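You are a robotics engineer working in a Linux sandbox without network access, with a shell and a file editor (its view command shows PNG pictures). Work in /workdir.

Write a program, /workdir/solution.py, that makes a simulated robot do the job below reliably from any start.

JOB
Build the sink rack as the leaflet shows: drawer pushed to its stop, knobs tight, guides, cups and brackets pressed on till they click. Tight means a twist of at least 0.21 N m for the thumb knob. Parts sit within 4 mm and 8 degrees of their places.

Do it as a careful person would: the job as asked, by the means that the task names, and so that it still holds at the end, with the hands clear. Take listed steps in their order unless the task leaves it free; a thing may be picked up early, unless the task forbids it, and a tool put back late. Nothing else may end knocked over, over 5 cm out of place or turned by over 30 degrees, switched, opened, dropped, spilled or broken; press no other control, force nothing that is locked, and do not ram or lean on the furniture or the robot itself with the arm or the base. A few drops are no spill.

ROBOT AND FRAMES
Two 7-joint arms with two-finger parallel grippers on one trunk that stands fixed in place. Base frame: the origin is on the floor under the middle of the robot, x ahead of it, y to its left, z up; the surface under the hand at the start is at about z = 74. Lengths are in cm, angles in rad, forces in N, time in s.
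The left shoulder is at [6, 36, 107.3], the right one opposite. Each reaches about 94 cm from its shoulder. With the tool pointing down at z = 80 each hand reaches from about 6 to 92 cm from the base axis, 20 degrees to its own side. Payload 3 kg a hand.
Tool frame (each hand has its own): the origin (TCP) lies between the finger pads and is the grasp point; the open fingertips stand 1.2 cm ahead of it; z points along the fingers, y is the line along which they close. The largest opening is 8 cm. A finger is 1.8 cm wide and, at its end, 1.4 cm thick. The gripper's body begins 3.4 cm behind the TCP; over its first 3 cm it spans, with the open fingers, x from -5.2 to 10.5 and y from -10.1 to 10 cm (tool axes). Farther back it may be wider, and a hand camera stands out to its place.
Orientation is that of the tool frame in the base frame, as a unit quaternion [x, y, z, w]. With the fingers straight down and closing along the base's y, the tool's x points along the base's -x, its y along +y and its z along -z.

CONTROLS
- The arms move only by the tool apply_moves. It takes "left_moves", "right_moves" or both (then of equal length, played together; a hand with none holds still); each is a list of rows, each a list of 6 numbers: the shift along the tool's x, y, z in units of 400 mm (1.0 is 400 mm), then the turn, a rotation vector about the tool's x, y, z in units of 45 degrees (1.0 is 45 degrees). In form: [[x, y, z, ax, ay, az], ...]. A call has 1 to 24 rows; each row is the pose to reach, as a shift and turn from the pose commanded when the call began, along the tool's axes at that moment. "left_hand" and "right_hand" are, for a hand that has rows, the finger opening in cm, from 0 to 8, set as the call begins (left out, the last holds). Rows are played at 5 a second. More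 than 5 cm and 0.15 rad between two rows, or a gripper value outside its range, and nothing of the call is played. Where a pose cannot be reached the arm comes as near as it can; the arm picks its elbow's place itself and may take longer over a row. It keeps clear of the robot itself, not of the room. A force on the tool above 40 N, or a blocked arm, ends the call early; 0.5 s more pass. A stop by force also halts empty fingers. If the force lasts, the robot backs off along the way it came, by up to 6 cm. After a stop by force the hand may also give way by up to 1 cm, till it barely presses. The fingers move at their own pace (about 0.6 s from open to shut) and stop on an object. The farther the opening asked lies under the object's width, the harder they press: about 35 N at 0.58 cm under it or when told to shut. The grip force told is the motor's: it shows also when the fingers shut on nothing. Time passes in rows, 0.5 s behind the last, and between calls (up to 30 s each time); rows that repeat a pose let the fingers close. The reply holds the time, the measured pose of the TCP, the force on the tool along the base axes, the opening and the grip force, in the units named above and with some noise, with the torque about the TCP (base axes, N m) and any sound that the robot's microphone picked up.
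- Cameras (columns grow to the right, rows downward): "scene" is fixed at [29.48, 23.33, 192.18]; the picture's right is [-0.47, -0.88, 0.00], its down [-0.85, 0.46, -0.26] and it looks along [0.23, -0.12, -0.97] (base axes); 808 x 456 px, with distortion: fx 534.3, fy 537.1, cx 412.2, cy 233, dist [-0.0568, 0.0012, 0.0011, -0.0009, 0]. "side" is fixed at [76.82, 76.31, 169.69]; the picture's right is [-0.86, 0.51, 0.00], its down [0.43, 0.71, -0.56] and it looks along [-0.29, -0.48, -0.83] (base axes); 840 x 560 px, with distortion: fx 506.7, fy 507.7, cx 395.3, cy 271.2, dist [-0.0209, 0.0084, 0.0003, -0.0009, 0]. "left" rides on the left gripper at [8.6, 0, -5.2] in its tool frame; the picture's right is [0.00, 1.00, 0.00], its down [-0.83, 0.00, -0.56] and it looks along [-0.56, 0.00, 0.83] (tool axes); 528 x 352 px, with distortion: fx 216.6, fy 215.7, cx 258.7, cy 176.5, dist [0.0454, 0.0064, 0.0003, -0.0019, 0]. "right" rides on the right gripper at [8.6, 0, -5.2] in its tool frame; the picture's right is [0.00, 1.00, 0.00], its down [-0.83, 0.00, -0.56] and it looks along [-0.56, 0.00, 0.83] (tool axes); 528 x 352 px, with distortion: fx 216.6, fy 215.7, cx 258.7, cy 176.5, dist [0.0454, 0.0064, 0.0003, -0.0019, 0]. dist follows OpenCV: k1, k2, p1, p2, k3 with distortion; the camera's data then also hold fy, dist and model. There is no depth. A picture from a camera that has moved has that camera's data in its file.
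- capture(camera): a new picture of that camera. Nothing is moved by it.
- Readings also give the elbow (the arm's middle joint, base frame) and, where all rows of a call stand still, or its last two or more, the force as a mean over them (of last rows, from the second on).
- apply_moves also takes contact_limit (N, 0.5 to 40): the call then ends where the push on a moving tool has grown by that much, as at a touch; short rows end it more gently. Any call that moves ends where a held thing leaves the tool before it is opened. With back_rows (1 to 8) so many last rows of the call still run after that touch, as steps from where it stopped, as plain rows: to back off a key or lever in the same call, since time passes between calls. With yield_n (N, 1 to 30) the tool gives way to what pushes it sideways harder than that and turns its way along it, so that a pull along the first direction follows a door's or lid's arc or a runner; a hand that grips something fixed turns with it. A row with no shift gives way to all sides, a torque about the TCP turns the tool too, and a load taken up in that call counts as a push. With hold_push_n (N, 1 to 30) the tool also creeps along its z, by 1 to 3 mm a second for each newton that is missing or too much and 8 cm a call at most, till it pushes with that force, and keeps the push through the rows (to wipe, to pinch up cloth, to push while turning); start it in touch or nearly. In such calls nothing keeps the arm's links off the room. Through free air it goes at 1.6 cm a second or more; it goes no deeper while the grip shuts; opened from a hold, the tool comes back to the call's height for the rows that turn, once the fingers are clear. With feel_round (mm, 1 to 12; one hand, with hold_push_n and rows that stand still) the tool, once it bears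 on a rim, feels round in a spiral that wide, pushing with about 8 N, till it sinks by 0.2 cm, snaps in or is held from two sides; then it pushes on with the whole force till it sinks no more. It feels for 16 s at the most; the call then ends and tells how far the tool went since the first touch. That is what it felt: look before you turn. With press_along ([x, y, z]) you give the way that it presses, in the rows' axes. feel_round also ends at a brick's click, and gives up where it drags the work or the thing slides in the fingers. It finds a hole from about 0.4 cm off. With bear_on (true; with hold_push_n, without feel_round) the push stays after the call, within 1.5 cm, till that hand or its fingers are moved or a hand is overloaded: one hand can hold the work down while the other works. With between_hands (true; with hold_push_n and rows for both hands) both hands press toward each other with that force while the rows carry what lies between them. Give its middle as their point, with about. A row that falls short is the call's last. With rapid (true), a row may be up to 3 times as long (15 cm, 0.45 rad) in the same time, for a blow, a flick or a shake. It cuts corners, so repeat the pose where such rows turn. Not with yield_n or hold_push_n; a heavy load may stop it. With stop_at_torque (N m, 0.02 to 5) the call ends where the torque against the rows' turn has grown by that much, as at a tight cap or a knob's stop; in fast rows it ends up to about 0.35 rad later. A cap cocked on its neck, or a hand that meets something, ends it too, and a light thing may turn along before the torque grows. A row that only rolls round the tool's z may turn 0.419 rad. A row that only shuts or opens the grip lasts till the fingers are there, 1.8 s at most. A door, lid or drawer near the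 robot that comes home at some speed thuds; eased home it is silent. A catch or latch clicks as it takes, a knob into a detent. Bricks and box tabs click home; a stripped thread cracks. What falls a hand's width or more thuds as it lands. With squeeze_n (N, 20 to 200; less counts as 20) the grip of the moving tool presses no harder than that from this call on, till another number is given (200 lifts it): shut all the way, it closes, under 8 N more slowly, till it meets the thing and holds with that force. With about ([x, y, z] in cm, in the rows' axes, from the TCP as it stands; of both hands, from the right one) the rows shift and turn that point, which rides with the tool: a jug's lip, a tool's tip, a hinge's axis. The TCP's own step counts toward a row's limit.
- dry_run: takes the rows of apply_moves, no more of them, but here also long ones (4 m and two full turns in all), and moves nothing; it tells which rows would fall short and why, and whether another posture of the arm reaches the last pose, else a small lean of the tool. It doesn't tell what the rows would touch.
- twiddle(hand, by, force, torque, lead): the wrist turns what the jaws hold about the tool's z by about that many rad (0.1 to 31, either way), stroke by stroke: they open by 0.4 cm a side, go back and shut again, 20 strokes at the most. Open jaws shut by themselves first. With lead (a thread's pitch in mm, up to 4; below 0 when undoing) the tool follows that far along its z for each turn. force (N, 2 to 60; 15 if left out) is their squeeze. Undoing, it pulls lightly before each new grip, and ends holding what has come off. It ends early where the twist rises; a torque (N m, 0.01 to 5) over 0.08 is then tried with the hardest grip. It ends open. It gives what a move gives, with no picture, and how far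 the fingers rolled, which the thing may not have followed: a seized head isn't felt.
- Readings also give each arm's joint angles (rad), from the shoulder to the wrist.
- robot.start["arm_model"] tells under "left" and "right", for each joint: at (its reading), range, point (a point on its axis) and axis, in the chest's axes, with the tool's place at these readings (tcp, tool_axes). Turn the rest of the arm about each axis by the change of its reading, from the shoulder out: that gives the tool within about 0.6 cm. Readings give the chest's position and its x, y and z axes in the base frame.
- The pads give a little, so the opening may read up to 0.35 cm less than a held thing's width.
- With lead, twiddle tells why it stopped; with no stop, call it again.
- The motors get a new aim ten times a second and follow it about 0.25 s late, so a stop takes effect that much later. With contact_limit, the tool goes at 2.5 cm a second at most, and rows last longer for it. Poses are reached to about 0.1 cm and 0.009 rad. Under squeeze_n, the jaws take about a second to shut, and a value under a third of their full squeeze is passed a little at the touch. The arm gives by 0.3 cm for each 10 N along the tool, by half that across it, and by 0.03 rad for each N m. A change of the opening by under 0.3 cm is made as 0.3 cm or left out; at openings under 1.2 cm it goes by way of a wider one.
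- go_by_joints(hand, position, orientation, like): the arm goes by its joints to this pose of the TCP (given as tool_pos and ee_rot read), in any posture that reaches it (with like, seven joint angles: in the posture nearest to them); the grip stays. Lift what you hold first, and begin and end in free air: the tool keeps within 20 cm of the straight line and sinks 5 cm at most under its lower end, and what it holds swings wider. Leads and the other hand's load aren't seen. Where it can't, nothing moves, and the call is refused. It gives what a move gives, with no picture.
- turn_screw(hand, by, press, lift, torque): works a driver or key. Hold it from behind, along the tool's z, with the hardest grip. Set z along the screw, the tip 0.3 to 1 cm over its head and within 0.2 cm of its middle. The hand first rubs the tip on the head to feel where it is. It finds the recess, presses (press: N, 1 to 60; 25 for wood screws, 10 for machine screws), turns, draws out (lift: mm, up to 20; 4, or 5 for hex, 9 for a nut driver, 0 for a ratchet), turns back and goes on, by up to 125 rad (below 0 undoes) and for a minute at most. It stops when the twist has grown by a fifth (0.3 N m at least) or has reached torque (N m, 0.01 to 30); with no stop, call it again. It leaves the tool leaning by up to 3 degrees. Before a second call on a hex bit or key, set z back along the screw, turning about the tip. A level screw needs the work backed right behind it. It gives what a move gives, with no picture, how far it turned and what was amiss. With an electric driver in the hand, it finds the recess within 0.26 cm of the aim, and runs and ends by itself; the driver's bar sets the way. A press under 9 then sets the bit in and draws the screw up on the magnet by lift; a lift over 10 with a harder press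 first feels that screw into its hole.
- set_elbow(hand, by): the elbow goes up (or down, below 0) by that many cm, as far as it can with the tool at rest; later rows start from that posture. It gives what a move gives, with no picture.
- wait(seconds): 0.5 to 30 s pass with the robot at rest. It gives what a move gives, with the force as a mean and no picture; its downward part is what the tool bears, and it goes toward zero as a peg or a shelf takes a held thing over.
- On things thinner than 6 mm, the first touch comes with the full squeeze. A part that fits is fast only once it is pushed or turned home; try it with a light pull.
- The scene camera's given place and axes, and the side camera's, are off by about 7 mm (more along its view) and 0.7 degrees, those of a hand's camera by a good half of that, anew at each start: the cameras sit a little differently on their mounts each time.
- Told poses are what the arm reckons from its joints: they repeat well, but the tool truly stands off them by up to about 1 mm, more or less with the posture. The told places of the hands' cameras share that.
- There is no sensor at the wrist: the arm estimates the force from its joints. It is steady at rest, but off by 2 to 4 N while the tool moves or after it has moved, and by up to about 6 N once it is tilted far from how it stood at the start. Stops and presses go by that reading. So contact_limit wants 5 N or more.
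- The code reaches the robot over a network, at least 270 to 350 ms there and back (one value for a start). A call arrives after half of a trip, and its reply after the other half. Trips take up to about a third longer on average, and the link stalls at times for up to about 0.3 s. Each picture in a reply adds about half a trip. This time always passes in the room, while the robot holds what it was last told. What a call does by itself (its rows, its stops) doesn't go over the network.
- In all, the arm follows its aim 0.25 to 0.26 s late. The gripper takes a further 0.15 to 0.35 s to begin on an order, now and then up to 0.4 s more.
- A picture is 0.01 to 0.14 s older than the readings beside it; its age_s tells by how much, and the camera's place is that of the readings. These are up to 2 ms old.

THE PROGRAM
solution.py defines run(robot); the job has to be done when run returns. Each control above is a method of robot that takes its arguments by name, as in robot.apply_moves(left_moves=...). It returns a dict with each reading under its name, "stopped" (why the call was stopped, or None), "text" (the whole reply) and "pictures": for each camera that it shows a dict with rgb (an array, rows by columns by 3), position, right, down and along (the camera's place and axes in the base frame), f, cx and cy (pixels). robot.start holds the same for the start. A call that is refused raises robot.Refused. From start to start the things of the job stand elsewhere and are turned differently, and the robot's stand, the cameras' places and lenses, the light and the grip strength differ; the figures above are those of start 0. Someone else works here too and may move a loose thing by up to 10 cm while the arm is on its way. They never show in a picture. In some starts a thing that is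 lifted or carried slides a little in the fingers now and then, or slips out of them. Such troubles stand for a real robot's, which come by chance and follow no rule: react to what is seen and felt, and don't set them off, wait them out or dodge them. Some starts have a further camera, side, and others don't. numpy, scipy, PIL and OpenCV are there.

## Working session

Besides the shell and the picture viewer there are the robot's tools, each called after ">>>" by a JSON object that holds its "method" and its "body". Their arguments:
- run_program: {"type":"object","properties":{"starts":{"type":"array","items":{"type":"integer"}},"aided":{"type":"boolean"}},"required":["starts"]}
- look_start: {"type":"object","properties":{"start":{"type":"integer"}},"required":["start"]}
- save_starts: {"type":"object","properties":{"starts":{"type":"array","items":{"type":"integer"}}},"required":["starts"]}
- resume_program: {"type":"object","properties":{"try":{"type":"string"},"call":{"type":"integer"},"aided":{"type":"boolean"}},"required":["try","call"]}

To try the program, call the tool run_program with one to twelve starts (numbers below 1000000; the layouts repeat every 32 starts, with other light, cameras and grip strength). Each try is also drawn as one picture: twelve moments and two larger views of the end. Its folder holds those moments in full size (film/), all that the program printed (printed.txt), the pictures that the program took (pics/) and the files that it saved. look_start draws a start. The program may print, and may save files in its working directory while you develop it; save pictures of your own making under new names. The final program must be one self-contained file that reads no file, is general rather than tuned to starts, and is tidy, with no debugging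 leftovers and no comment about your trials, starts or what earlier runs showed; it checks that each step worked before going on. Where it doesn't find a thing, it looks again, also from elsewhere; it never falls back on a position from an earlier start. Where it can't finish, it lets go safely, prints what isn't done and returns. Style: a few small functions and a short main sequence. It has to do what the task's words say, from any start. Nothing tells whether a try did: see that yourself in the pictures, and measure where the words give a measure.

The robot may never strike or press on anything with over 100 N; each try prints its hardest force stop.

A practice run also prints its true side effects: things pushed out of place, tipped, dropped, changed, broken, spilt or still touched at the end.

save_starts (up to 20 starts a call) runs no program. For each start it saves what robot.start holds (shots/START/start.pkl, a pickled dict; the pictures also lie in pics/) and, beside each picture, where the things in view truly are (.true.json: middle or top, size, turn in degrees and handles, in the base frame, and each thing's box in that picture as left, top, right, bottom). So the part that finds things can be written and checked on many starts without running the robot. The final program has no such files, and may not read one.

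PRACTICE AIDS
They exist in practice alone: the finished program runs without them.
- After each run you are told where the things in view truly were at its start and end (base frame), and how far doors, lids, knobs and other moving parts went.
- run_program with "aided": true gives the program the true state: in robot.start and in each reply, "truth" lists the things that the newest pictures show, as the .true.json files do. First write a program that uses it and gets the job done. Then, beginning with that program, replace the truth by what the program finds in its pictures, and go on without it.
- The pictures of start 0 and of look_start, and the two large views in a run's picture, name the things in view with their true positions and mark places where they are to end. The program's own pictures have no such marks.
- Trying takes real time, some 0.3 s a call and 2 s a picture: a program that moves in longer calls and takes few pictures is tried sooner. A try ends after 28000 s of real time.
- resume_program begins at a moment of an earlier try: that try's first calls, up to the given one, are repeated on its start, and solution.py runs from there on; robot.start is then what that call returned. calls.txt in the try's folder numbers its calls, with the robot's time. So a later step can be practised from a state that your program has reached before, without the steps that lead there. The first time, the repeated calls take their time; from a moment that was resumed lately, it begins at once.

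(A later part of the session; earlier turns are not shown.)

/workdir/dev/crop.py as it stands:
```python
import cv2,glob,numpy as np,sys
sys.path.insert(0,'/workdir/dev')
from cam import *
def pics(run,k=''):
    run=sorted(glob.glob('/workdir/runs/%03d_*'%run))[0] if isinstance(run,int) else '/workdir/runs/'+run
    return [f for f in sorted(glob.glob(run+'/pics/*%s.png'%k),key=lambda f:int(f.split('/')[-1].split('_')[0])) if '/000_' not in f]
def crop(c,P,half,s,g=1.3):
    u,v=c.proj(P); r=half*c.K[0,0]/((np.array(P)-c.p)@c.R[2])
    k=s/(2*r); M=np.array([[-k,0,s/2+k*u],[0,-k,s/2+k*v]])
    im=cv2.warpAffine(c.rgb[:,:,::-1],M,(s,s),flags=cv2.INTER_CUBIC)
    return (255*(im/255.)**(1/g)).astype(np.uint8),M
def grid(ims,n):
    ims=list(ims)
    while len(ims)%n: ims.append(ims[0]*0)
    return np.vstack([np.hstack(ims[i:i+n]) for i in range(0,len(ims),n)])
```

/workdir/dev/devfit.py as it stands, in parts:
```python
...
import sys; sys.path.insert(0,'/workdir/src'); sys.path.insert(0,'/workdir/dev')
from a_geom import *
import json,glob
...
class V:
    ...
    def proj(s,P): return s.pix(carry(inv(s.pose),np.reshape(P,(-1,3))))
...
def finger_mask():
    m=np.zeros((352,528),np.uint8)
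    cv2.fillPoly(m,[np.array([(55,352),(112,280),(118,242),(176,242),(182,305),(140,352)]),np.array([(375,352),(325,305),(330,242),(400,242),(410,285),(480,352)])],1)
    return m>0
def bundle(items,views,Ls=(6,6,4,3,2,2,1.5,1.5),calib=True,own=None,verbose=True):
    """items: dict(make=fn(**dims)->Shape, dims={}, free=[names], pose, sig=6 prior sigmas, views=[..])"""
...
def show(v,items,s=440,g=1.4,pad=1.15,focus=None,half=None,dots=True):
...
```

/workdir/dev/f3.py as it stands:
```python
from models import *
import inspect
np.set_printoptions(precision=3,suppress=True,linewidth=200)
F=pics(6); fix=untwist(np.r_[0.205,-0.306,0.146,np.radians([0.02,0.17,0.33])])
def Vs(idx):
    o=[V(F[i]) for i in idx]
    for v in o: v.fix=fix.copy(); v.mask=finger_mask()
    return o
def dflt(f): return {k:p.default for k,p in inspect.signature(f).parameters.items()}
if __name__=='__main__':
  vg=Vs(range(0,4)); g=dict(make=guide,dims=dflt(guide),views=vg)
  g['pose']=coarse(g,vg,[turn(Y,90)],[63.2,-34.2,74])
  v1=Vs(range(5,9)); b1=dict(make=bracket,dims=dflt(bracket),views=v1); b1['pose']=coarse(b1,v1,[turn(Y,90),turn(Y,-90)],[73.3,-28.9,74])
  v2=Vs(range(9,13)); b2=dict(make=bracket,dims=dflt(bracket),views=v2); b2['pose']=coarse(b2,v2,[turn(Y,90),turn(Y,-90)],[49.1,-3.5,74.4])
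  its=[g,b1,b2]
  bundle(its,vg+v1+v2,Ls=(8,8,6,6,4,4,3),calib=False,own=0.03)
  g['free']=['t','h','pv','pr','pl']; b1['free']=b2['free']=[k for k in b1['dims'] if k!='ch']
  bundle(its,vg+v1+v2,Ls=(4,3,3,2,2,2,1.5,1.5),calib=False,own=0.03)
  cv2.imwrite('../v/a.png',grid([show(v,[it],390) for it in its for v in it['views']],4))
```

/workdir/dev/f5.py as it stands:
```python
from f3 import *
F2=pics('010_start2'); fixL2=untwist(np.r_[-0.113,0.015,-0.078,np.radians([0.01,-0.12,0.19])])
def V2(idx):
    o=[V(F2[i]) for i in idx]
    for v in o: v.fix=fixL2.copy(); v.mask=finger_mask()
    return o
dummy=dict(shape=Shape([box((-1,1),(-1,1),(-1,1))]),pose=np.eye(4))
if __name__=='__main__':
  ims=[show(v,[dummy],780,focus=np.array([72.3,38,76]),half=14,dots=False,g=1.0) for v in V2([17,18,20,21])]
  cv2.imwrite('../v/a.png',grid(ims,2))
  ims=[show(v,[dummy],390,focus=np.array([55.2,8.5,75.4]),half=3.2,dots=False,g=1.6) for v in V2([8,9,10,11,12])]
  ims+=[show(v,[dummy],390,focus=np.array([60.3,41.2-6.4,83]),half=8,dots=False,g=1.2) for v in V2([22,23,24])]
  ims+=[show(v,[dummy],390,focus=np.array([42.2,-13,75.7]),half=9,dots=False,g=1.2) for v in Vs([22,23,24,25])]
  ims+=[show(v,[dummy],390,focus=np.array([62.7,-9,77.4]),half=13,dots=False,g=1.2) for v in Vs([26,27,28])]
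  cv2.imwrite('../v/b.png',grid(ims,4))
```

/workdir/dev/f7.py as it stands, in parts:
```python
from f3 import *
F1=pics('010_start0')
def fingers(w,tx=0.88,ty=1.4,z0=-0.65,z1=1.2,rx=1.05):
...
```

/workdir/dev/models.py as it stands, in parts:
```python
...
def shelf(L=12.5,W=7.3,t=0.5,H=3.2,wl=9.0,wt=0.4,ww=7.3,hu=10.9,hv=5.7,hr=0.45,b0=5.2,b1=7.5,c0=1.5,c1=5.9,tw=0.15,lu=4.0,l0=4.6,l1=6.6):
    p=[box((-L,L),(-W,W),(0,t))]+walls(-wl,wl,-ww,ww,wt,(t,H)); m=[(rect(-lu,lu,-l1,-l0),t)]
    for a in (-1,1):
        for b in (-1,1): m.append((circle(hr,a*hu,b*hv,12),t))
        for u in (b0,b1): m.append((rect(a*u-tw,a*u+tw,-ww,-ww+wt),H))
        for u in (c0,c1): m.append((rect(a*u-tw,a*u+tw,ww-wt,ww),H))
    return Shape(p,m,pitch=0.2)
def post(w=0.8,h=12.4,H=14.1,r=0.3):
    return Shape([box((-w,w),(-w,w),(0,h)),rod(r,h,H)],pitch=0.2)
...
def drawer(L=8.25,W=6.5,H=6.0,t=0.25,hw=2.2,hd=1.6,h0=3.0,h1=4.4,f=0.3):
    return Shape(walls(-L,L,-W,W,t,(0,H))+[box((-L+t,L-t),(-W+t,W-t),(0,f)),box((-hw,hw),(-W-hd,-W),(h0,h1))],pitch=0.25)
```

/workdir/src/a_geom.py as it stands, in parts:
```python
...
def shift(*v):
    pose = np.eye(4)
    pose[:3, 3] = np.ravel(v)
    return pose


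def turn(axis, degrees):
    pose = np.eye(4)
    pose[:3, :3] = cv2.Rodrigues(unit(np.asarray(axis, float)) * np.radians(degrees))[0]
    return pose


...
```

View /workdir/v/a.png

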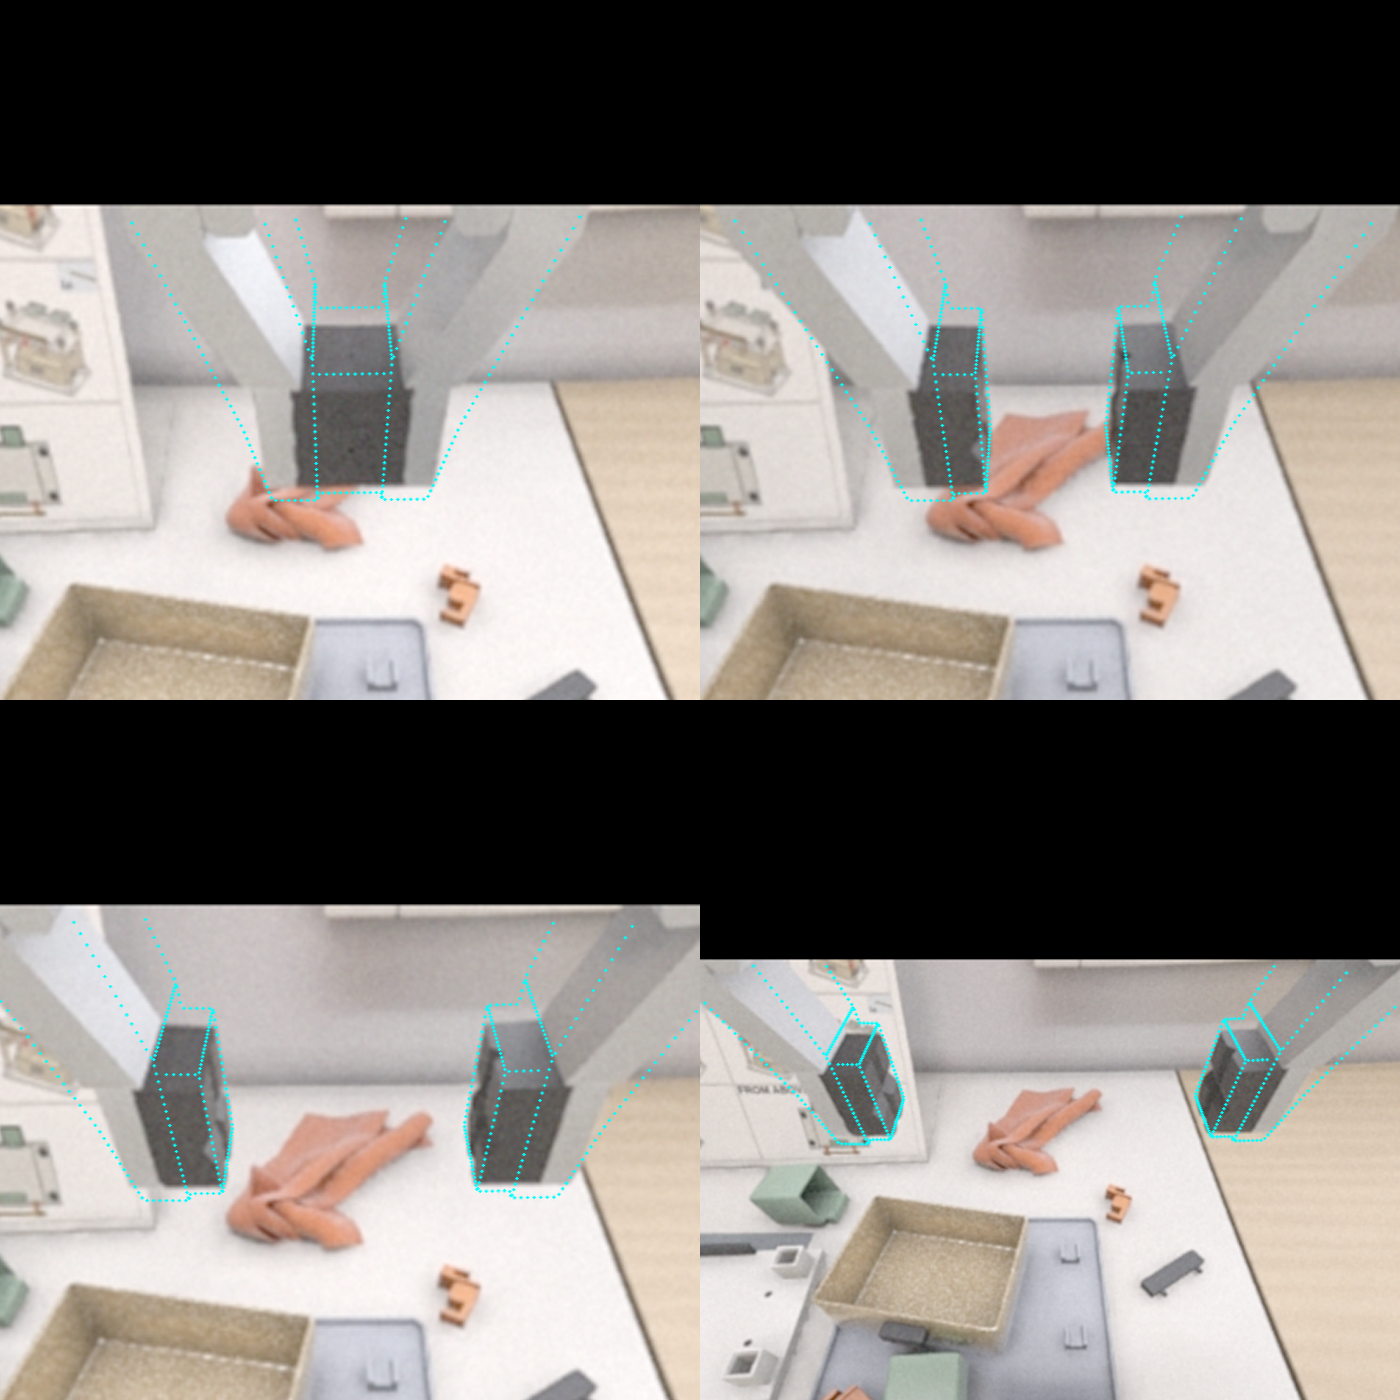

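```bash
cd /workdir/dev; cat > f8.py <<'E'
from f5 import *
for gam in (1,1.5,2.2):
    print('gamma',gam)
    def G(vs):
        for v in vs: v.img=cv2.GaussianBlur((255*(v.rgb/255.)**gam).astype(np.float32),(0,0),0.6)
        return vs
    vg=G(Vs(range(0,4))); g=dict(make=guide,dims=dflt(guide),views=vg,pose=shift(62.6,-34.51,74.5)@turn(Z,34)@turn(Y,90))
    bundle([g],vg,Ls=(6,4,3),calib=False,own=0.03,verbose=False); g['free']=['t','h','L','pr','pl']; bundle([g],vg,Ls=(2,2,2,1.5),calib=False,own=0.03)
    vr=G(Vs(range(22,26))); r=dict(make=bar,dims=dflt(bar),views=vr,pose=shift(42.2,-13,75.7)@turn(Z,-90),free=['L','r','R','c']); bundle([r],vr,Ls=(6,6,4,4,3,2,2),calib=False,own=0.03)
    vs=G(V2(range(17,22))); s=dict(make=shelf,dims={**dflt(shelf),**dict(t=0.4,H=3.2,wl=8.65,hu=11,hv=5.5,b0=5.05,b1=7.25,c0=1.63,c1=5.98,l0=4.5,l1=6.5)},views=vs,pose=shift(72.31,38.07,74.4)@turn(Z,-90),sig=[.02,.02,.01,.001,.001,.002],mw=5,free=['t','wl','H','wt','hr','lu','l0','l1'])
    bundle([s],vs,Ls=(1.5,1.5,1.5),calib=False,own=0.03)
E
python f8.py | grep -v '^left\|^right'; grep -n "guide" ../v/all_truth.txt | awk '$NF!=90' | head -20;  grep -n "bracket" ../v/all_truth.txt | awk '$NF!=90' | head -20; grep -n "knob" ../v/all_truth.txt | awk '$NF<80||$NF>100' | head -30; grep -n "cup" ../v/all_truth.txt | awk '$NF!=81' | head -30
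```

```text
gamma 1
rms 0.177
guide [ 62.6  -34.51  74.38] [56.04 89.87 22.23] {'t': 0.486, 'L': 3.799, 'h': 1.962, 'pv': 2.6, 'pr': 0.286, 'pl': 0.754}
rms 0.386
bar [ 42.07 -13.06  75.58] [-89.66   0.07 119.24] {'L': 7.608, 'r': 0.429, 'R': 0.675, 'c': 6.811}
rms 0.193
shelf [72.3  38.08 74.4 ] [-89.98   0.01   0.  ] {'L': 12.5, 'W': 7.3, 't': 0.326, 'H': 3.213, 'wl': 8.631, 'wt': 0.387, 'ww': 7.3, 'hu': 11.0, 'hv': 5.5, 'hr': 0.427, 'b0': 5.05, 'b1': 7.25, 'c0': 1.63, 'c1': 5.98, 'tw': 0.15, 'lu': 3.991, 'l0': 4.518, 'l1': 6.483}
gamma 1.5
rms 0.175
guide [ 62.6  -34.51  74.38] [113.61  89.92  79.79] {'t': 0.494, 'L': 3.804, 'h': 1.971, 'pv': 2.6, 'pr': 0.291, 'pl': 0.757}
rms 0.354
bar [ 42.15 -13.09  75.66] [-89.35   0.79 122.32] {'L': 7.616, 'r': 0.331, 'R': 0.675, 'c': 6.785}
rms 0.179
shelf [72.3  38.08 74.4 ] [-89.98   0.01   0.04] {'L': 12.5, 'W': 7.3, 't': 0.31, 'H': 3.203, 'wl': 8.636, 'wt': 0.383, 'ww': 7.3, 'hu': 11.0, 'hv': 5.5, 'hr': 0.443, 'b0': 5.05, 'b1': 7.25, 'c0': 1.63, 'c1': 5.98, 'tw': 0.15, 'lu': 4.0, 'l0': 4.516, 'l1': 6.495}
gamma 2.2
rms 0.191
guide [ 62.59 -34.51  74.38] [-163.57   89.78  162.62] {'t': 0.498, 'L': 3.811, 'h': 1.98, 'pv': 2.6, 'pr': 0.294, 'pl': 0.761}
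rms 0.36
bar [ 42.16 -13.09  75.65] [-89.41   0.89  36.45] {'L': 7.615, 'r': 0.341, 'R': 0.636, 'c': 6.775}
rms 0.175
shelf [72.3  38.08 74.4 ] [-89.97   0.01   0.06] {'L': 12.5, 'W': 7.3, 't': 0.292, 'H': 3.188, 'wl': 8.644, 'wt': 0.378, 'ww': 7.3, 'hu': 11.0, 'hv': 5.5, 'hr': 0.462, 'b0': 5.05, 'b1': 7.25, 'c0': 1.63, 'c1': 5.98, 'tw': 0.15, 'lu': 4.011, 'l0': 4.509, 'l1': 6.509}
1:scene 16 ['rack base', 'rack drawer', 'rack post', 'rack post', 'rack post', 'rack post', 'rack shelf', 'rag rod', 'drawer guide', 'drawer guide', 'thumb knob', 'thumb knob', 'thumb knob', 'thumb knob', 'brush cup', 'rail bracket']
2:side 16 ['rack base', 'rack drawer', 'rack post', 'rack post', 'rack post', 'rack post', 'rack shelf', 'rag rod', 'drawer guide', 'drawer guide', 'thumb knob', 'thumb knob', 'thumb knob', 'thumb knob', 'brush cup', 'rail bracket']
3:left 16 ['rack base', 'rack drawer', 'rack post', 'rack post', 'rack post', 'rack post', 'rack shelf', 'rag rod', 'drawer guide', 'drawer guide', 'thumb knob', 'thumb knob', 'thumb knob', 'thumb knob', 'brush cup', 'rail bracket']
4:right 16 ['rack base', 'rack drawer', 'rack post', 'rack post', 'rack post', 'rack post', 'rack shelf', 'rag rod', 'drawer guide', 'drawer guide', 'thumb knob', 'thumb knob', 'thumb knob', 'thumb knob', 'brush cup', 'rail bracket']
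75:   drawer guide  [81.2, -45.5, 75.8] -90.0 0 
114:   drawer guide  [79.9, -31.5, 75.7] -163.0 7 
153:   drawer guide  [42.6, -33.3, 75.2] 180.0 100 
179:   drawer guide  [49.8, -10.9, 75.8] -75.0 0 
231:   drawer guide  [82.8, -23.2, 74.9] 4.0 112 
348:   drawer guide  [48.8, -34.6, 75.6] 61.0 6 
362:   drawer guide  [53.4, -26.2, 75.7] 47.0 3 
413:   drawer guide  [76.2, -38.0, 75.7] 41.0 3 
1:scene 16 ['rack base', 'rack drawer', 'rack post', 'rack post', 'rack post', 'rack post', 'rack shelf', 'rag rod', 'drawer guide', 'drawer guide', 'thumb knob', 'thumb knob', 'thumb knob', 'thumb knob', 'brush cup', 'rail bracket']
2:side 16 ['rack base', 'rack drawer', 'rack post', 'rack post', 'rack post', 'rack post', 'rack shelf', 'rag rod', 'drawer guide', 'drawer guide', 'thumb knob', 'thumb knob', 'thumb knob', 'thumb knob', 'brush cup', 'rail bracket']
3:left 16 ['rack base', 'rack drawer', 'rack post', 'rack post', 'rack post', 'rack post', 'rack shelf', 'rag rod', 'drawer guide', 'drawer guide', 'thumb knob', 'thumb knob', 'thumb knob', 'thumb knob', 'brush cup', 'rail bracket']
4:right 16 ['rack base', 'rack drawer', 'rack post', 'rack post', 'rack post', 'rack post', 'rack shelf', 'rag rod', 'drawer guide', 'drawer guide', 'thumb knob', 'thumb knob', 'thumb knob', 'thumb knob', 'brush cup', 'rail bracket']
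186:   rail bracket  [42.3, -10.8, 75.6] -90.0 94 
342:   rail bracket  [46.2, -1.8, 75.6] 0.0 94 
355:   rail bracket  [69.8, -17.9, 75.4] 90.0 102 
1:scene 16 ['rack base', 'rack drawer', 'rack post', 'rack post', 'rack post', 'rack post', 'rack shelf', 'rag rod', 'drawer guide', 'drawer guide', 'thumb knob', 'thumb knob', 'thumb knob', 'thumb knob', 'brush cup', 'rail bracket']
2:side 16 ['rack base', 'rack drawer', 'rack post', 'rack post', 'rack post', 'rack post', 'rack shelf', 'rag rod', 'drawer guide', 'drawer guide', 'thumb knob', 'thumb knob', 'thumb knob', 'thumb knob', 'brush cup', 'rail bracket']
3:left 16 ['rack base', 'rack drawer', 'rack post', 'rack post', 'rack post', 'rack post', 'rack shelf', 'rag rod', 'drawer guide', 'drawer guide', 'thumb knob', 'thumb knob', 'thumb knob', 'thumb knob', 'brush cup', 'rail bracket']
4:right 16 ['rack base', 'rack drawer', 'rack post', 'rack post', 'rack post', 'rack post', 'rack shelf', 'rag rod', 'drawer guide', 'drawer guide', 'thumb knob', 'thumb knob', 'thumb knob', 'thumb knob', 'brush cup', 'rail bracket']
15:   thumb knob    [38.7, 38.6, 75.8] 159.0 103 
52:   thumb knob    [55.3, 56.3, 75.3] -38.0 75 
143:   thumb knob    [61.9, 59.9, 75.3] -35.0 77 
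183:   thumb knob    [48.0, 52.2, 75.7] 124.0 101 
208:   thumb knob    [42.6, 32.8, 75.7] 169.0 101 
222:   thumb knob    [50.2, 43.8, 75.1] 122.0 64 
325:   thumb knob    [44.2, 58.9, 75.3] -43.0 75 
365:   thumb knob    [43.1, 65.8, 75.3] -28.0 75 
376:   thumb knob    [84.3, 49.3, 75.3] -143.0 77 
417:   thumb knob    [46.9, 29.3, 76.3] -94.0 0 
1:scene 16 ['rack base', 'rack drawer', 'rack post', 'rack post', 'rack post', 'rack post', 'rack shelf', 'rag rod', 'drawer guide', 'drawer guide', 'thumb knob', 'thumb knob', 'thumb knob', 'thumb knob', 'brush cup', 'rail bracket']
2:side 16 ['rack base', 'rack drawer', 'rack post', 'rack post', 'rack post', 'rack post', 'rack shelf', 'rag rod', 'drawer guide', 'drawer guide', 'thumb knob', 'thumb knob', 'thumb knob', 'thumb knob', 'brush cup', 'rail bracket']
3:left 16 ['rack base', 'rack drawer', 'rack post', 'rack post', 'rack post', 'rack post', 'rack shelf', 'rag rod', 'drawer guide', 'drawer guide', 'thumb knob', 'thumb knob', 'thumb knob', 'thumb knob', 'brush cup', 'rail bracket']
4:right 16 ['rack base', 'rack drawer', 'rack post', 'rack post', 'rack post', 'rack post', 'rack shelf', 'rag rod', 'drawer guide', 'drawer guide', 'thumb knob', 'thumb knob', 'thumb knob', 'thumb knob', 'brush cup', 'rail bracket']
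42:   brush cup     [58.4, -13.6, 77.9] -90.0 0 
107:   brush cup     [53.4, -13.6, 77.9] -90.0 0 
146:   brush cup     [48.4, -8.6, 77.9] -90.0 0 
159:   brush cup     [56.2, -12.5, 77.1] -89.0 82 
172:   brush cup     [43.4, -23.6, 77.9] -90.0 0 
211:   brush cup     [53.4, -13.6, 77.9] -90.0 0 
224:   brush cup     [63.4, -8.6, 77.9] -90.0 0 
302:   brush cup     [52.3, -8.4, 77.1] -82.0 82 
367:   brush cup     [48.4, -3.6, 77.9] -90.0 0 
393:   brush cup     [53.4, -8.6, 77.9] -90.0 0 
```

```bash
cd /workdir; cp src/a_geom.py dev/old_geom.py; sed -i 's/^from a_geom import \*/from old_geom import */' dev/devfit.py
cat > src/a_geom.py <<'E'
"""Builds the sink rack with two arms, guided by the hand cameras.

Every part is found by fitting its model to pictures. A part that lies the wrong way for its place is
passed from hand to hand until one hand has a grip that can fit it. Lengths are in cm; a pose is a
4 x 4 matrix.
"""
import functools
import itertools
from dataclasses import dataclass, field

import cv2
import numpy as np
from scipy.spatial.transform import Rotation

cv2.setNumThreads(1)
RANDOM = np.random.default_rng(0)
X, Y, Z = np.eye(3)
SAME = np.eye(4)
TABLE = 74.0


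class Trouble(Exception):
    """A step did not go as it should."""


# ------------------------------------------------------------------ geometry

def unit(v):
    return v / (np.linalg.norm(v, axis=-1, keepdims=True) + 1e-12)


def shift(*v):
    pose = np.eye(4)
    pose[:3, 3] = np.ravel(v)
    return pose


def turn(axis, degrees):
    pose = np.eye(4)
    pose[:3, :3] = cv2.Rodrigues(unit(np.asarray(axis, float)) * np.radians(degrees))[0]
    return pose


def frame(origin, approach, closing):
    """Pose with its z along `approach` and its y toward `closing`."""
    z = unit(np.asarray(approach, float))
    y = unit(closing - np.dot(closing, z) * z)
    pose = shift(origin)
    pose[:3, :3] = np.column_stack([np.cross(y, z), y, z])
    return pose


def inv(pose):
    return np.linalg.inv(pose)


def carry(pose, points):
    """The points as one pose, or each of many poses, carries them."""
    points = np.asarray(points, float)
    origin = pose[..., :3, 3] if points.ndim == 1 else pose[..., None, :3, 3]
    return points @ np.swapaxes(pose[..., :3, :3], -1, -2) + origin


def twist(pose):
    """Shift and rotation vector of a pose."""
    return np.concatenate([pose[..., :3, 3], Rotation.from_matrix(pose[..., :3, :3]).as_rotvec()], axis=-1)


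def untwist(six):
    pose = shift(six[:3])
    pose[:3, :3] = cv2.Rodrigues(np.array(six[3:], float))[0]
    return pose


def gap(a, b):
    """Distance and angle (degrees) between two poses."""
    six = twist(inv(a) @ b)
    return np.linalg.norm(six[:3]), np.degrees(np.linalg.norm(six[3:]))


def raised(pose, height):
    return shift(0, 0, height) @ pose


def spaced(a, b, pitch):
    """Points at the middles of equal steps from a to b."""
    count = max(1, int(round(np.linalg.norm(b - a) / pitch)))
    return a + np.outer((np.arange(count) + 0.5) / count, b - a)


def circle(radius, a=0.0, b=0.0, sides=20):
    angles = np.arange(sides) * 2 * np.pi / sides
    return np.c_[a + radius * np.cos(angles), b + radius * np.sin(angles)]


def oblong(xs, ys):
    return [(xs[0], ys[0]), (xs[1], ys[0]), (xs[1], ys[1]), (xs[0], ys[1])]


def about(middle, half):
    return middle - half, middle + half


def anticlockwise(outline):
    flat = np.array(outline, float)
    return flat if cv2.contourArea(flat.astype(np.float32), oriented=True) > 0 else flat[::-1]


class Prism:
    """A convex outline drawn out along one axis; `curved` marks an outline that stands for a curve."""

    def __init__(self, outline, span, tint=None, axis=2, curved=False):
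        flat, up = anticlockwise(outline), np.eye(3)[axis]
        bottom, top = (np.roll(np.c_[flat, np.full(len(flat), level)], axis + 1, axis=1) for level in sorted(span))
        sides = unit(np.cross(np.roll(bottom, -1, axis=0) - bottom, up))
        self.tint, self.corners = tint, np.vstack([bottom, top])
        self.normals = np.vstack([sides, -up, up])
        self.offsets = np.r_[(sides * bottom).sum(1), -up @ bottom[0], up @ top[0]]
        self.edges = []
        for i, j in zip(range(len(flat)), np.roll(range(len(flat)), -1)):
            self.edges += [(bottom[i], bottom[j], sides[i], -up, False), (top[i], top[j], sides[i], up, False),
                           (bottom[j], top[j], sides[i], sides[j], curved)]


def block(xs, ys, zs, tint=None):
    return Prism(oblong(xs, ys), zs, tint)


def cylinder(radius, span, tint=None, at=(0, 0), axis=2):
    return Prism(circle(radius, *at), span, tint, axis, curved=True)


def walls(xs, ys, zs, thick, tint=None):
    inner = (ys[0] + thick, ys[1] - thick)
    return [block(xs, (ys[0], inner[0]), zs, tint), block(xs, (inner[1], ys[1]), zs, tint),
            block((xs[0], xs[0] + thick), inner, zs, tint), block((xs[1] - thick, xs[1]), inner, zs, tint)]


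class Shape:
    """A union of prisms, with points along its edges. `marks` are patches on top: (outline, height, tint)."""

    def __init__(self, pieces, marks=(), pitch=0.3):
        self.pieces = pieces
        self.corners = np.vstack([piece.corners for piece in pieces])
        self.middle = (self.corners.min(0) + self.corners.max(0)) / 2
        self.radius = np.linalg.norm(self.corners - self.middle, axis=1).max()
        self.normals = np.vstack([piece.normals for piece in pieces])
        self.offsets = np.concatenate([piece.offsets for piece in pieces])
        self.firsts = np.cumsum([0] + [len(piece.offsets) for piece in pieces[:-1]])
        edges = [(*edge, edge[2] + edge[3], piece.tint or '', False) for piece in pieces for edge in piece.edges]
        for outline, height, tint in marks:
            ring = np.c_[anticlockwise(outline), np.full(len(outline), height)]
            edges += [(a, b, Z, Z, False, np.cross(b - a, Z), tint, True) for a, b in zip(ring, np.roll(ring, -1, axis=0))]
        runs = [spaced(a, b, pitch) for a, b, *_ in edges]
        points, edge_of = np.vstack(runs), np.repeat(np.arange(len(edges)), [len(run) for run in runs])
        start, end, face_a, face_b, curved, outward, tint, mark = (np.array(column)[edge_of] for column in zip(*edges))
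        along = unit(end - start)
        keep = mark | np.where(curved, self.depth(points + 0.01 * face_a) > 0, self.is_crease(points, along, face_a))
        self.points, self.along, self.face_a, self.face_b, self.curved, self.outward, self.tint, self.mark = (
            column[keep] for column in (points, along, face_a, face_b, curved, unit(outward), tint, mark))

    def depth(self, points):
        """About the distance from the surface, below zero inside."""
        return np.maximum.reduceat(points @ self.normals.T - self.offsets, self.firsts, axis=1).min(1)

    def is_crease(self, points, along, face):
        """Whether the union really has an edge there, not a seam in a flat face or inside it."""
        across = np.cross(along, face)
        angles = (np.arange(24) + 0.5) * np.pi / 12
        inside = sum(self.depth(points + 0.02 * (np.cos(a) * face + np.sin(a) * across)) < 1e-6 for a in angles)
        return (inside != 12) & (inside < 23)

    def hides(self, points, eye, margin=-0.012):
        """Whether the shape, grown by the margin, lies between each point and the eye."""
        near = points @ self.normals.T - self.offsets - margin
        slope = (eye @ self.normals.T - self.offsets - margin) - near
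        crossing = -near / np.where(np.abs(slope) < 1e-9, 1e-9, slope)
        enter = np.maximum.reduceat(np.where(slope < -1e-9, crossing, 0.0), self.firsts, axis=1)
        leave = np.minimum.reduceat(np.where(slope < -1e-9, 1.0, crossing), self.firsts, axis=1)
        return (enter < np.minimum(leave, 1.0)).any(1)

    def seen_from(self, eye):
        """Indices of the edge points that show from the eye, and which of them bound a patch of colour."""
        to_eye = eye - self.points
        front_a, front_b = (to_eye * self.face_a).sum(1) > 0, (to_eye * self.face_b).sum(1) > 0
        index = np.flatnonzero(np.where(self.curved, front_a != front_b, front_a | front_b))
        index = index[~self.hides(self.points[index], eye)]
        return index, ((front_a != front_b) | self.mark)[index]
E
cd dev; cat > p1.py <<'E'
from f5 import *
def plan(vs,z,x0,x1,y0,y1,k=20,best=False):
    gx,gy=np.meshgrid(np.arange(x1,x0,-1/k),np.arange(y1,y0,-1/k),indexing='ij'); P=np.c_[gx.ravel(),gy.ravel(),np.full(gx.size,z)]; out=[]
    for v in vs:
        uv=v.proj(P).reshape(*gx.shape,2).astype(np.float32); im=cv2.remap(v.rgb[:,:,::-1],uv[...,0],uv[...,1],cv2.INTER_CUBIC); im=(255*(im/255.)**(1/1.3)).astype(np.uint8)
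        for x in range(int(np.ceil(x0/5))*5,int(x1),5): cv2.line(im,(0,int((x1-x)*k)),(12,int((x1-x)*k)),(0,255,255)); cv2.putText(im,str(x),(14,int((x1-x)*k)+4),0,.4,(0,255,255))
        for y in range(int(np.ceil(y0/5))*5,int(y1),5): cv2.line(im,(int((y1-y)*k),0),(int((y1-y)*k),12),(0,255,255)); cv2.putText(im,str(y),(int((y1-y)*k)-8,24),0,.4,(0,255,255))
        out.append(im)
    return out
if __name__=='__main__':
  F1=pics('010_start0'); vs=[V(F1[i]) for i in range(8)]
  cv2.imwrite('../v/a.png',grid([v.rgb[::-1,::-1,::-1] for v in vs]+[Vs([26])[0].rgb[::-1,::-1,::-1]],3))
E
python p1.py
```

```text
(no output)
```

View /workdir/v/a.png

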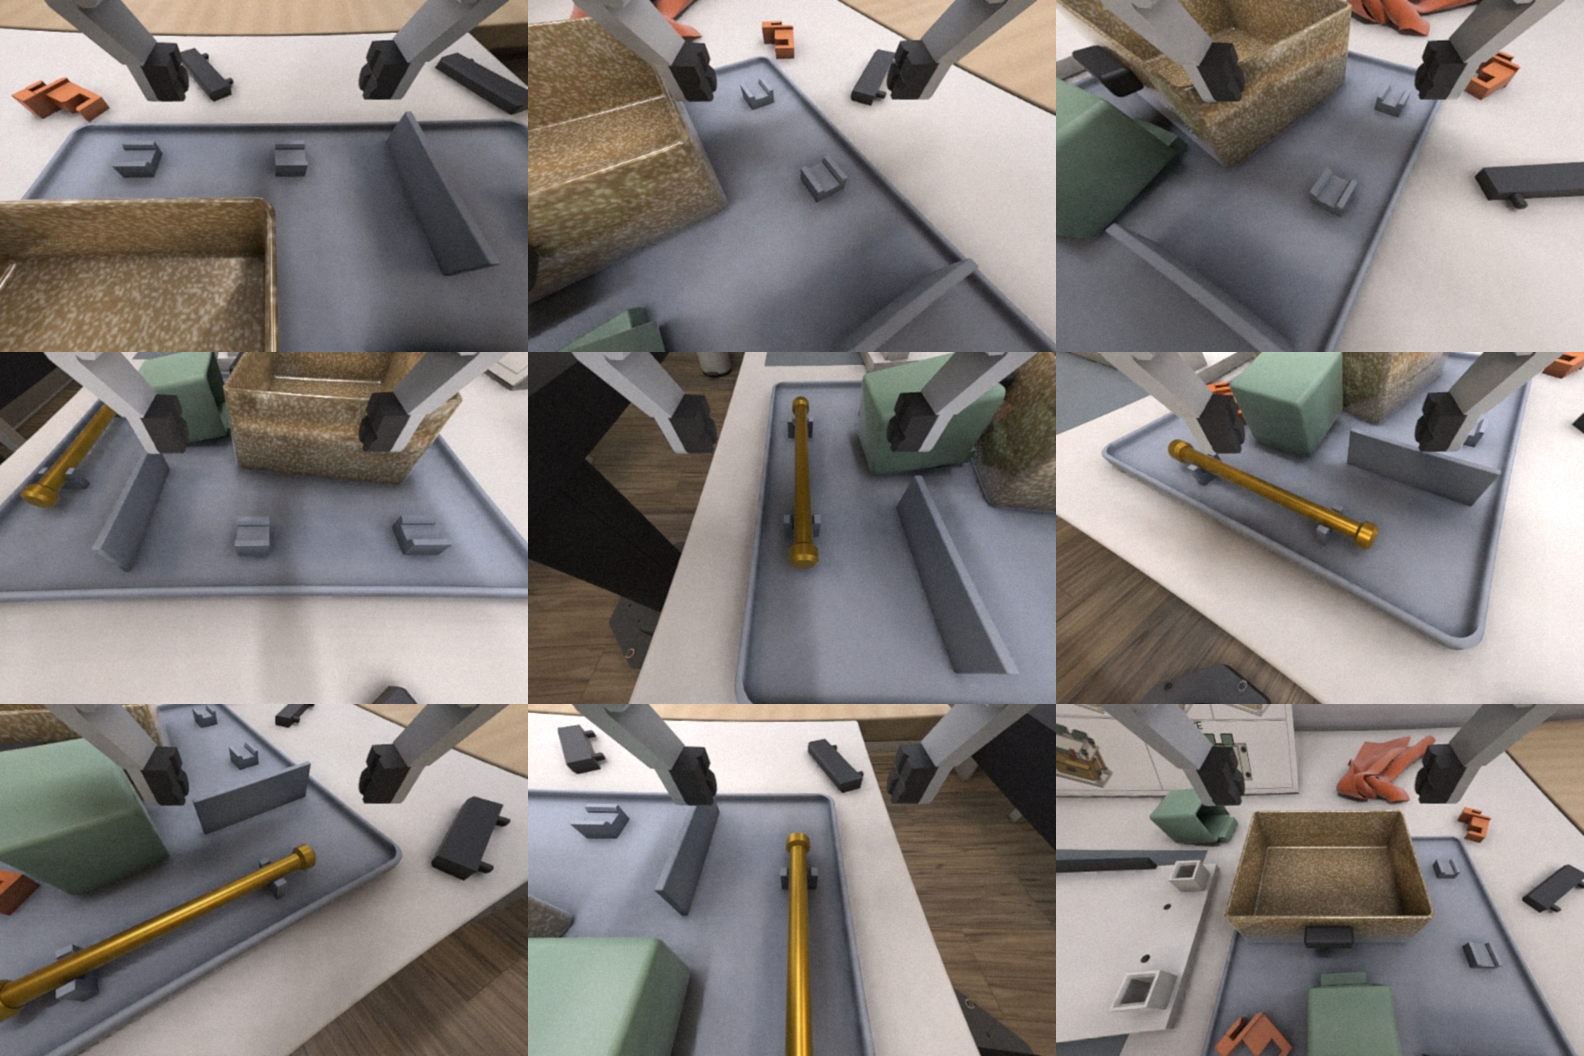

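```bash
cd /workdir/dev; cat > p2.py <<'E'
from p1 import *
F1=pics('010_start0'); vs=[V(F1[i]) for i in range(8)]
for v in vs: v.fix=fix; v.mask=finger_mask()
def tray1(x0=-16.5,x1=16.5,y0=-13.5,y1=13.5,h=1.0,ru=6,rl=4.5,rv=-5.6,rt=.2,rh=3.2,gu=10,g1=2,g2=11,gw=0.9,gl=0.8,gh=1.8,gi=.6,cv=-12.3,c1=-5.5,c2=5.5,cw=1.0,cl=.3,ch=1.6):
    p=[box((ru-rl,ru+rl),(rv-rt,rv+rt),(.4,rh))]
    for g in (g1,g2): p+=[box((gu-gw,gu-gi),(g-gl,g+gl),(.4,gh)),box((gu+gi,gu+gw),(g-gl,g+gl),(.4,gh))]
    for c in (c1,c2): p+=[box((c-cl,c+cl),(cv-cw,cv+cw),(.4,ch))]
    return Shape(p,pitch=.15)
def tri(obs):
    A=np.zeros((3,3)); b=np.zeros(3)
    for i,uv in obs:
        v=vs[i]; u=[527-(uv[0]-528*(i%3)),351-(uv[1]-352*(i//3))]; d=v.ray([u])[0]; M=np.eye(3)-np.outer(d,d); A+=M; b+=M@v.pose[:3,3]
    return np.linalg.solve(A,b).round(2)
print('rail top right',tri([(0,(410,114)),(1,(974,262)),(3,(98,548)),(4,(1012,671)),(5,(1498,471)),(6,(309,764))]))
print('rail top left',tri([(0,(492,264)),(2,(1113,227)),(3,(152,453)),(4,(920,477)),(5,(1351,432)),(6,(195,799))]))
print('cradle1 top',tri([(0,(291,154)),(1,(824,174)),(2,(1335,186)),(3,(253,530))]))
print('cradle2 top',tri([(0,(137,153)),(1,(758,88)),(2,(1392,95)),(3,(422,528))]))
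print('rodcradle right',tri([(4,(802,520)),(5,(1328,521)),(6,(274,876)),(7,(799,875))]))
print('rodcradle left',tri([(4,(800,425)),(5,(1206,463)),(6,(70,972))]))
ims=plan(Vs([26,28,25]),75.0,34,76,-32,4,14)
vl=[V(F[i]) for i in (36,38,40)]
ims+=plan(vl,75.0,34,76,30,66,14)
cv2.imwrite('../v/a.png',grid(ims,3))
E
python p2.py
```

```text
rail top right [ 48.38 -24.92  77.01]
rail top left [ 48.4  -16.23  76.82]
cradle1 top [ 55.7  -23.03  75.47]
cradle2 top [ 65.48 -23.02  75.55]
rodcradle right [ 41.92 -17.99  75.48]
rodcradle left [42.06 -7.93 75.26]
```

View /workdir/v/a.png

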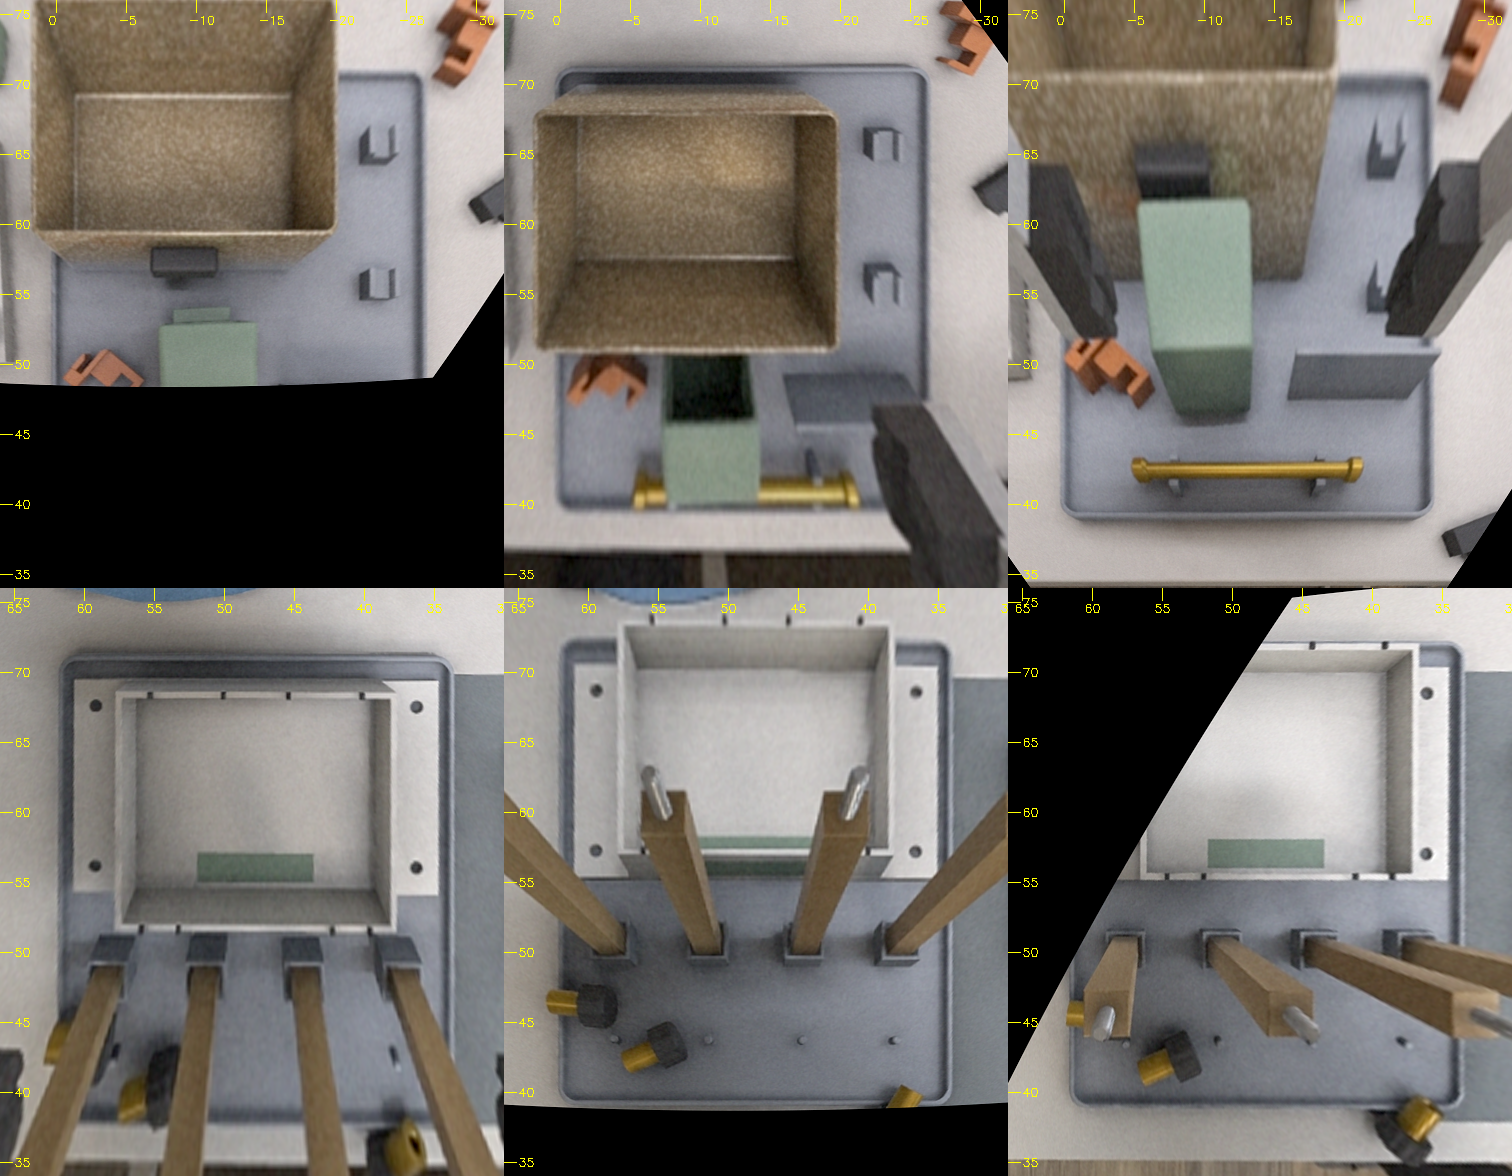

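```bash
cd /workdir/dev; cat > p3.py <<'E'
from p1 import *
F1=pics('010_start0'); vs=[V(F1[i]) for i in range(8)]+Vs([22,23,24,25,26,27,28])
for v in vs: v.fix=fix; v.mask=finger_mask()
def tray1(L=13.4,W=15.9,h=1.0,t=.4,ru=7.5,rl=4.4,rv=-6.8,rt=.2,rh=3.0,gu=10,g1=.5,g2=10.3,gw=0.9,gl=0.8,gh=1.9,gi=.55,gf=1.2,cv=-13.1,c1=5,cw=1.0,ci=.55,cl=.3,ch=1.7):
    p=walls(-L,L,-W,W,t,(0,h))+[box((-L+t,L-t),(-W+t,W-t),(0,.4)),box((ru-rl,ru+rl),(rv-rt,rv+rt),(.4,rh))]
    for g in (g1,g2): p+=[box((gu-gw,gu-gi),(g-gl,g+gl),(.4,gh)),box((gu+gi,gu+gw),(g-gl,g+gl),(.4,gh)),box((gu-gi,gu+gi),(g-gl,g+gl),(.4,gf))]
    for c in (c1,-c1): p+=[box((c-cl,c+cl),(cv-cw,cv-ci),(.4,ch)),box((c-cl,c+cl),(cv+ci,cv+cw),(.4,ch))]
    return Shape(p,pitch=.2)
t=dict(make=tray1,dims=dflt(tray1),pose=shift(55.2,-13,74)@turn(Z,-90),views=vs,sig=[.1,.1,.01,.001,.001,.01],occ=[(drawer(),shift(63.4,-9,74.4)@turn(Z,-90)),(Shape([box((-4,4),(-3,3),(0,5))]),shift(49.5,-11,74.4))])
t['free']=['L','W','h','ru','rl','rv','rh','gu','g1','g2','gh','cv','c1','ch']
bundle([t],vs,Ls=(4,4,3,3,2,2),calib=False,own=0.03)
t['free']+=['t','gw','gl','gf','cw']; bundle([t],vs,Ls=(2,2,1.5),calib=False,own=0.03)
def tray2(L=14.,W=16.,h=1.0,t=.4,hv=-4.9,ho=1.25,hh=2.0,pv=-11.9,ph=1.2,p1=3.3,p2=9.9):
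    p=walls(-L,L,-W,W,t,(0,h))+[box((-L+t,L-t),(-W+t,W-t),(0,.4))]
    for u in (-9.6,-3.2,3.2,9.6): p+=walls(u-ho,u+ho,hv-ho,hv+ho,.3,(.4,hh))
    for u in (-p2,-p1,p1,p2): p+=[rod(.2,.4,ph,u,pv)]
    return Shape(p,pitch=.2)
vl=V2(range(17,25)); t2=dict(make=tray2,dims=dflt(tray2),pose=shift(65.2,38.07,74)@turn(Z,-90),views=vl,sig=[.1,.1,.01,.001,.001,.01],occ=[(shelf(),shift(72.3,38.07,74.4)@turn(Z,-90))]+[(post(),shift(60.3,38.07+y,74.4)) for y in (-9.6,-3.2,3.2,9.6)])
t2['free']=['L','W','h','hv','ho','hh','pv','ph','p1','p2']; bundle([t2],vl,Ls=(4,4,3,3,2,2),calib=False,own=0.03)
cv2.imwrite('../v/a.png',grid([show(vs[3],[t],780,focus=np.array([55,-20,75]),half=12),show(vl[6],[t2],780,focus=np.array([58,38,75]),half=12)],2))
E
python p3.py
```

```text
rms 0.403
right [ 0.205 -0.306  0.146] [0.02 0.17 0.33]
tray1 [ 55.2  -13.02  73.97] [-89.93   0.05   0.05] {'L': 13.436, 'W': 15.985, 'h': 1.003, 't': 0.4, 'ru': 7.503, 'rl': 4.458, 'rv': -6.836, 'rt': 0.2, 'rh': 3.12, 'gu': 9.96, 'g1': 0.612, 'g2': 10.273, 'gw': 0.9, 'gl': 0.8, 'gh': 1.888, 'gi': 0.55, 'gf': 1.2, 'cv': -13.147, 'c1': 5.006, 'cw': 1.0, 'ci': 0.55, 'cl': 0.3, 'ch': 1.776}
rms 0.308
right [ 0.205 -0.306  0.146] [0.02 0.17 0.33]
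tray1 [ 55.17 -13.02  73.96] [-89.92  -0.01   0.05] {'L': 13.399, 'W': 15.953, 'h': 1.041, 't': 0.336, 'ru': 7.497, 'rl': 4.453, 'rv': -6.813, 'rt': 0.2, 'rh': 3.136, 'gu': 9.951, 'g1': 0.669, 'g2': 10.307, 'gw': 0.921, 'gl': 0.823, 'gh': 1.917, 'gi': 0.55, 'gf': 1.248, 'cv': -13.124, 'c1': 5.004, 'cw': 0.978, 'ci': 0.55, 'cl': 0.3, 'ch': 1.807}
rms 0.42
left [-0.113  0.015 -0.078] [ 0.01 -0.12  0.19]
tray2 [65.19 38.13 74.01] [-89.99  -0.14   0.07] {'L': 13.973, 'W': 16.19, 'h': 0.675, 't': 0.4, 'hv': -4.865, 'ho': 1.258, 'hh': 1.966, 'pv': -11.921, 'ph': 1.071, 'p1': 3.272, 'p2': 10.133}
```

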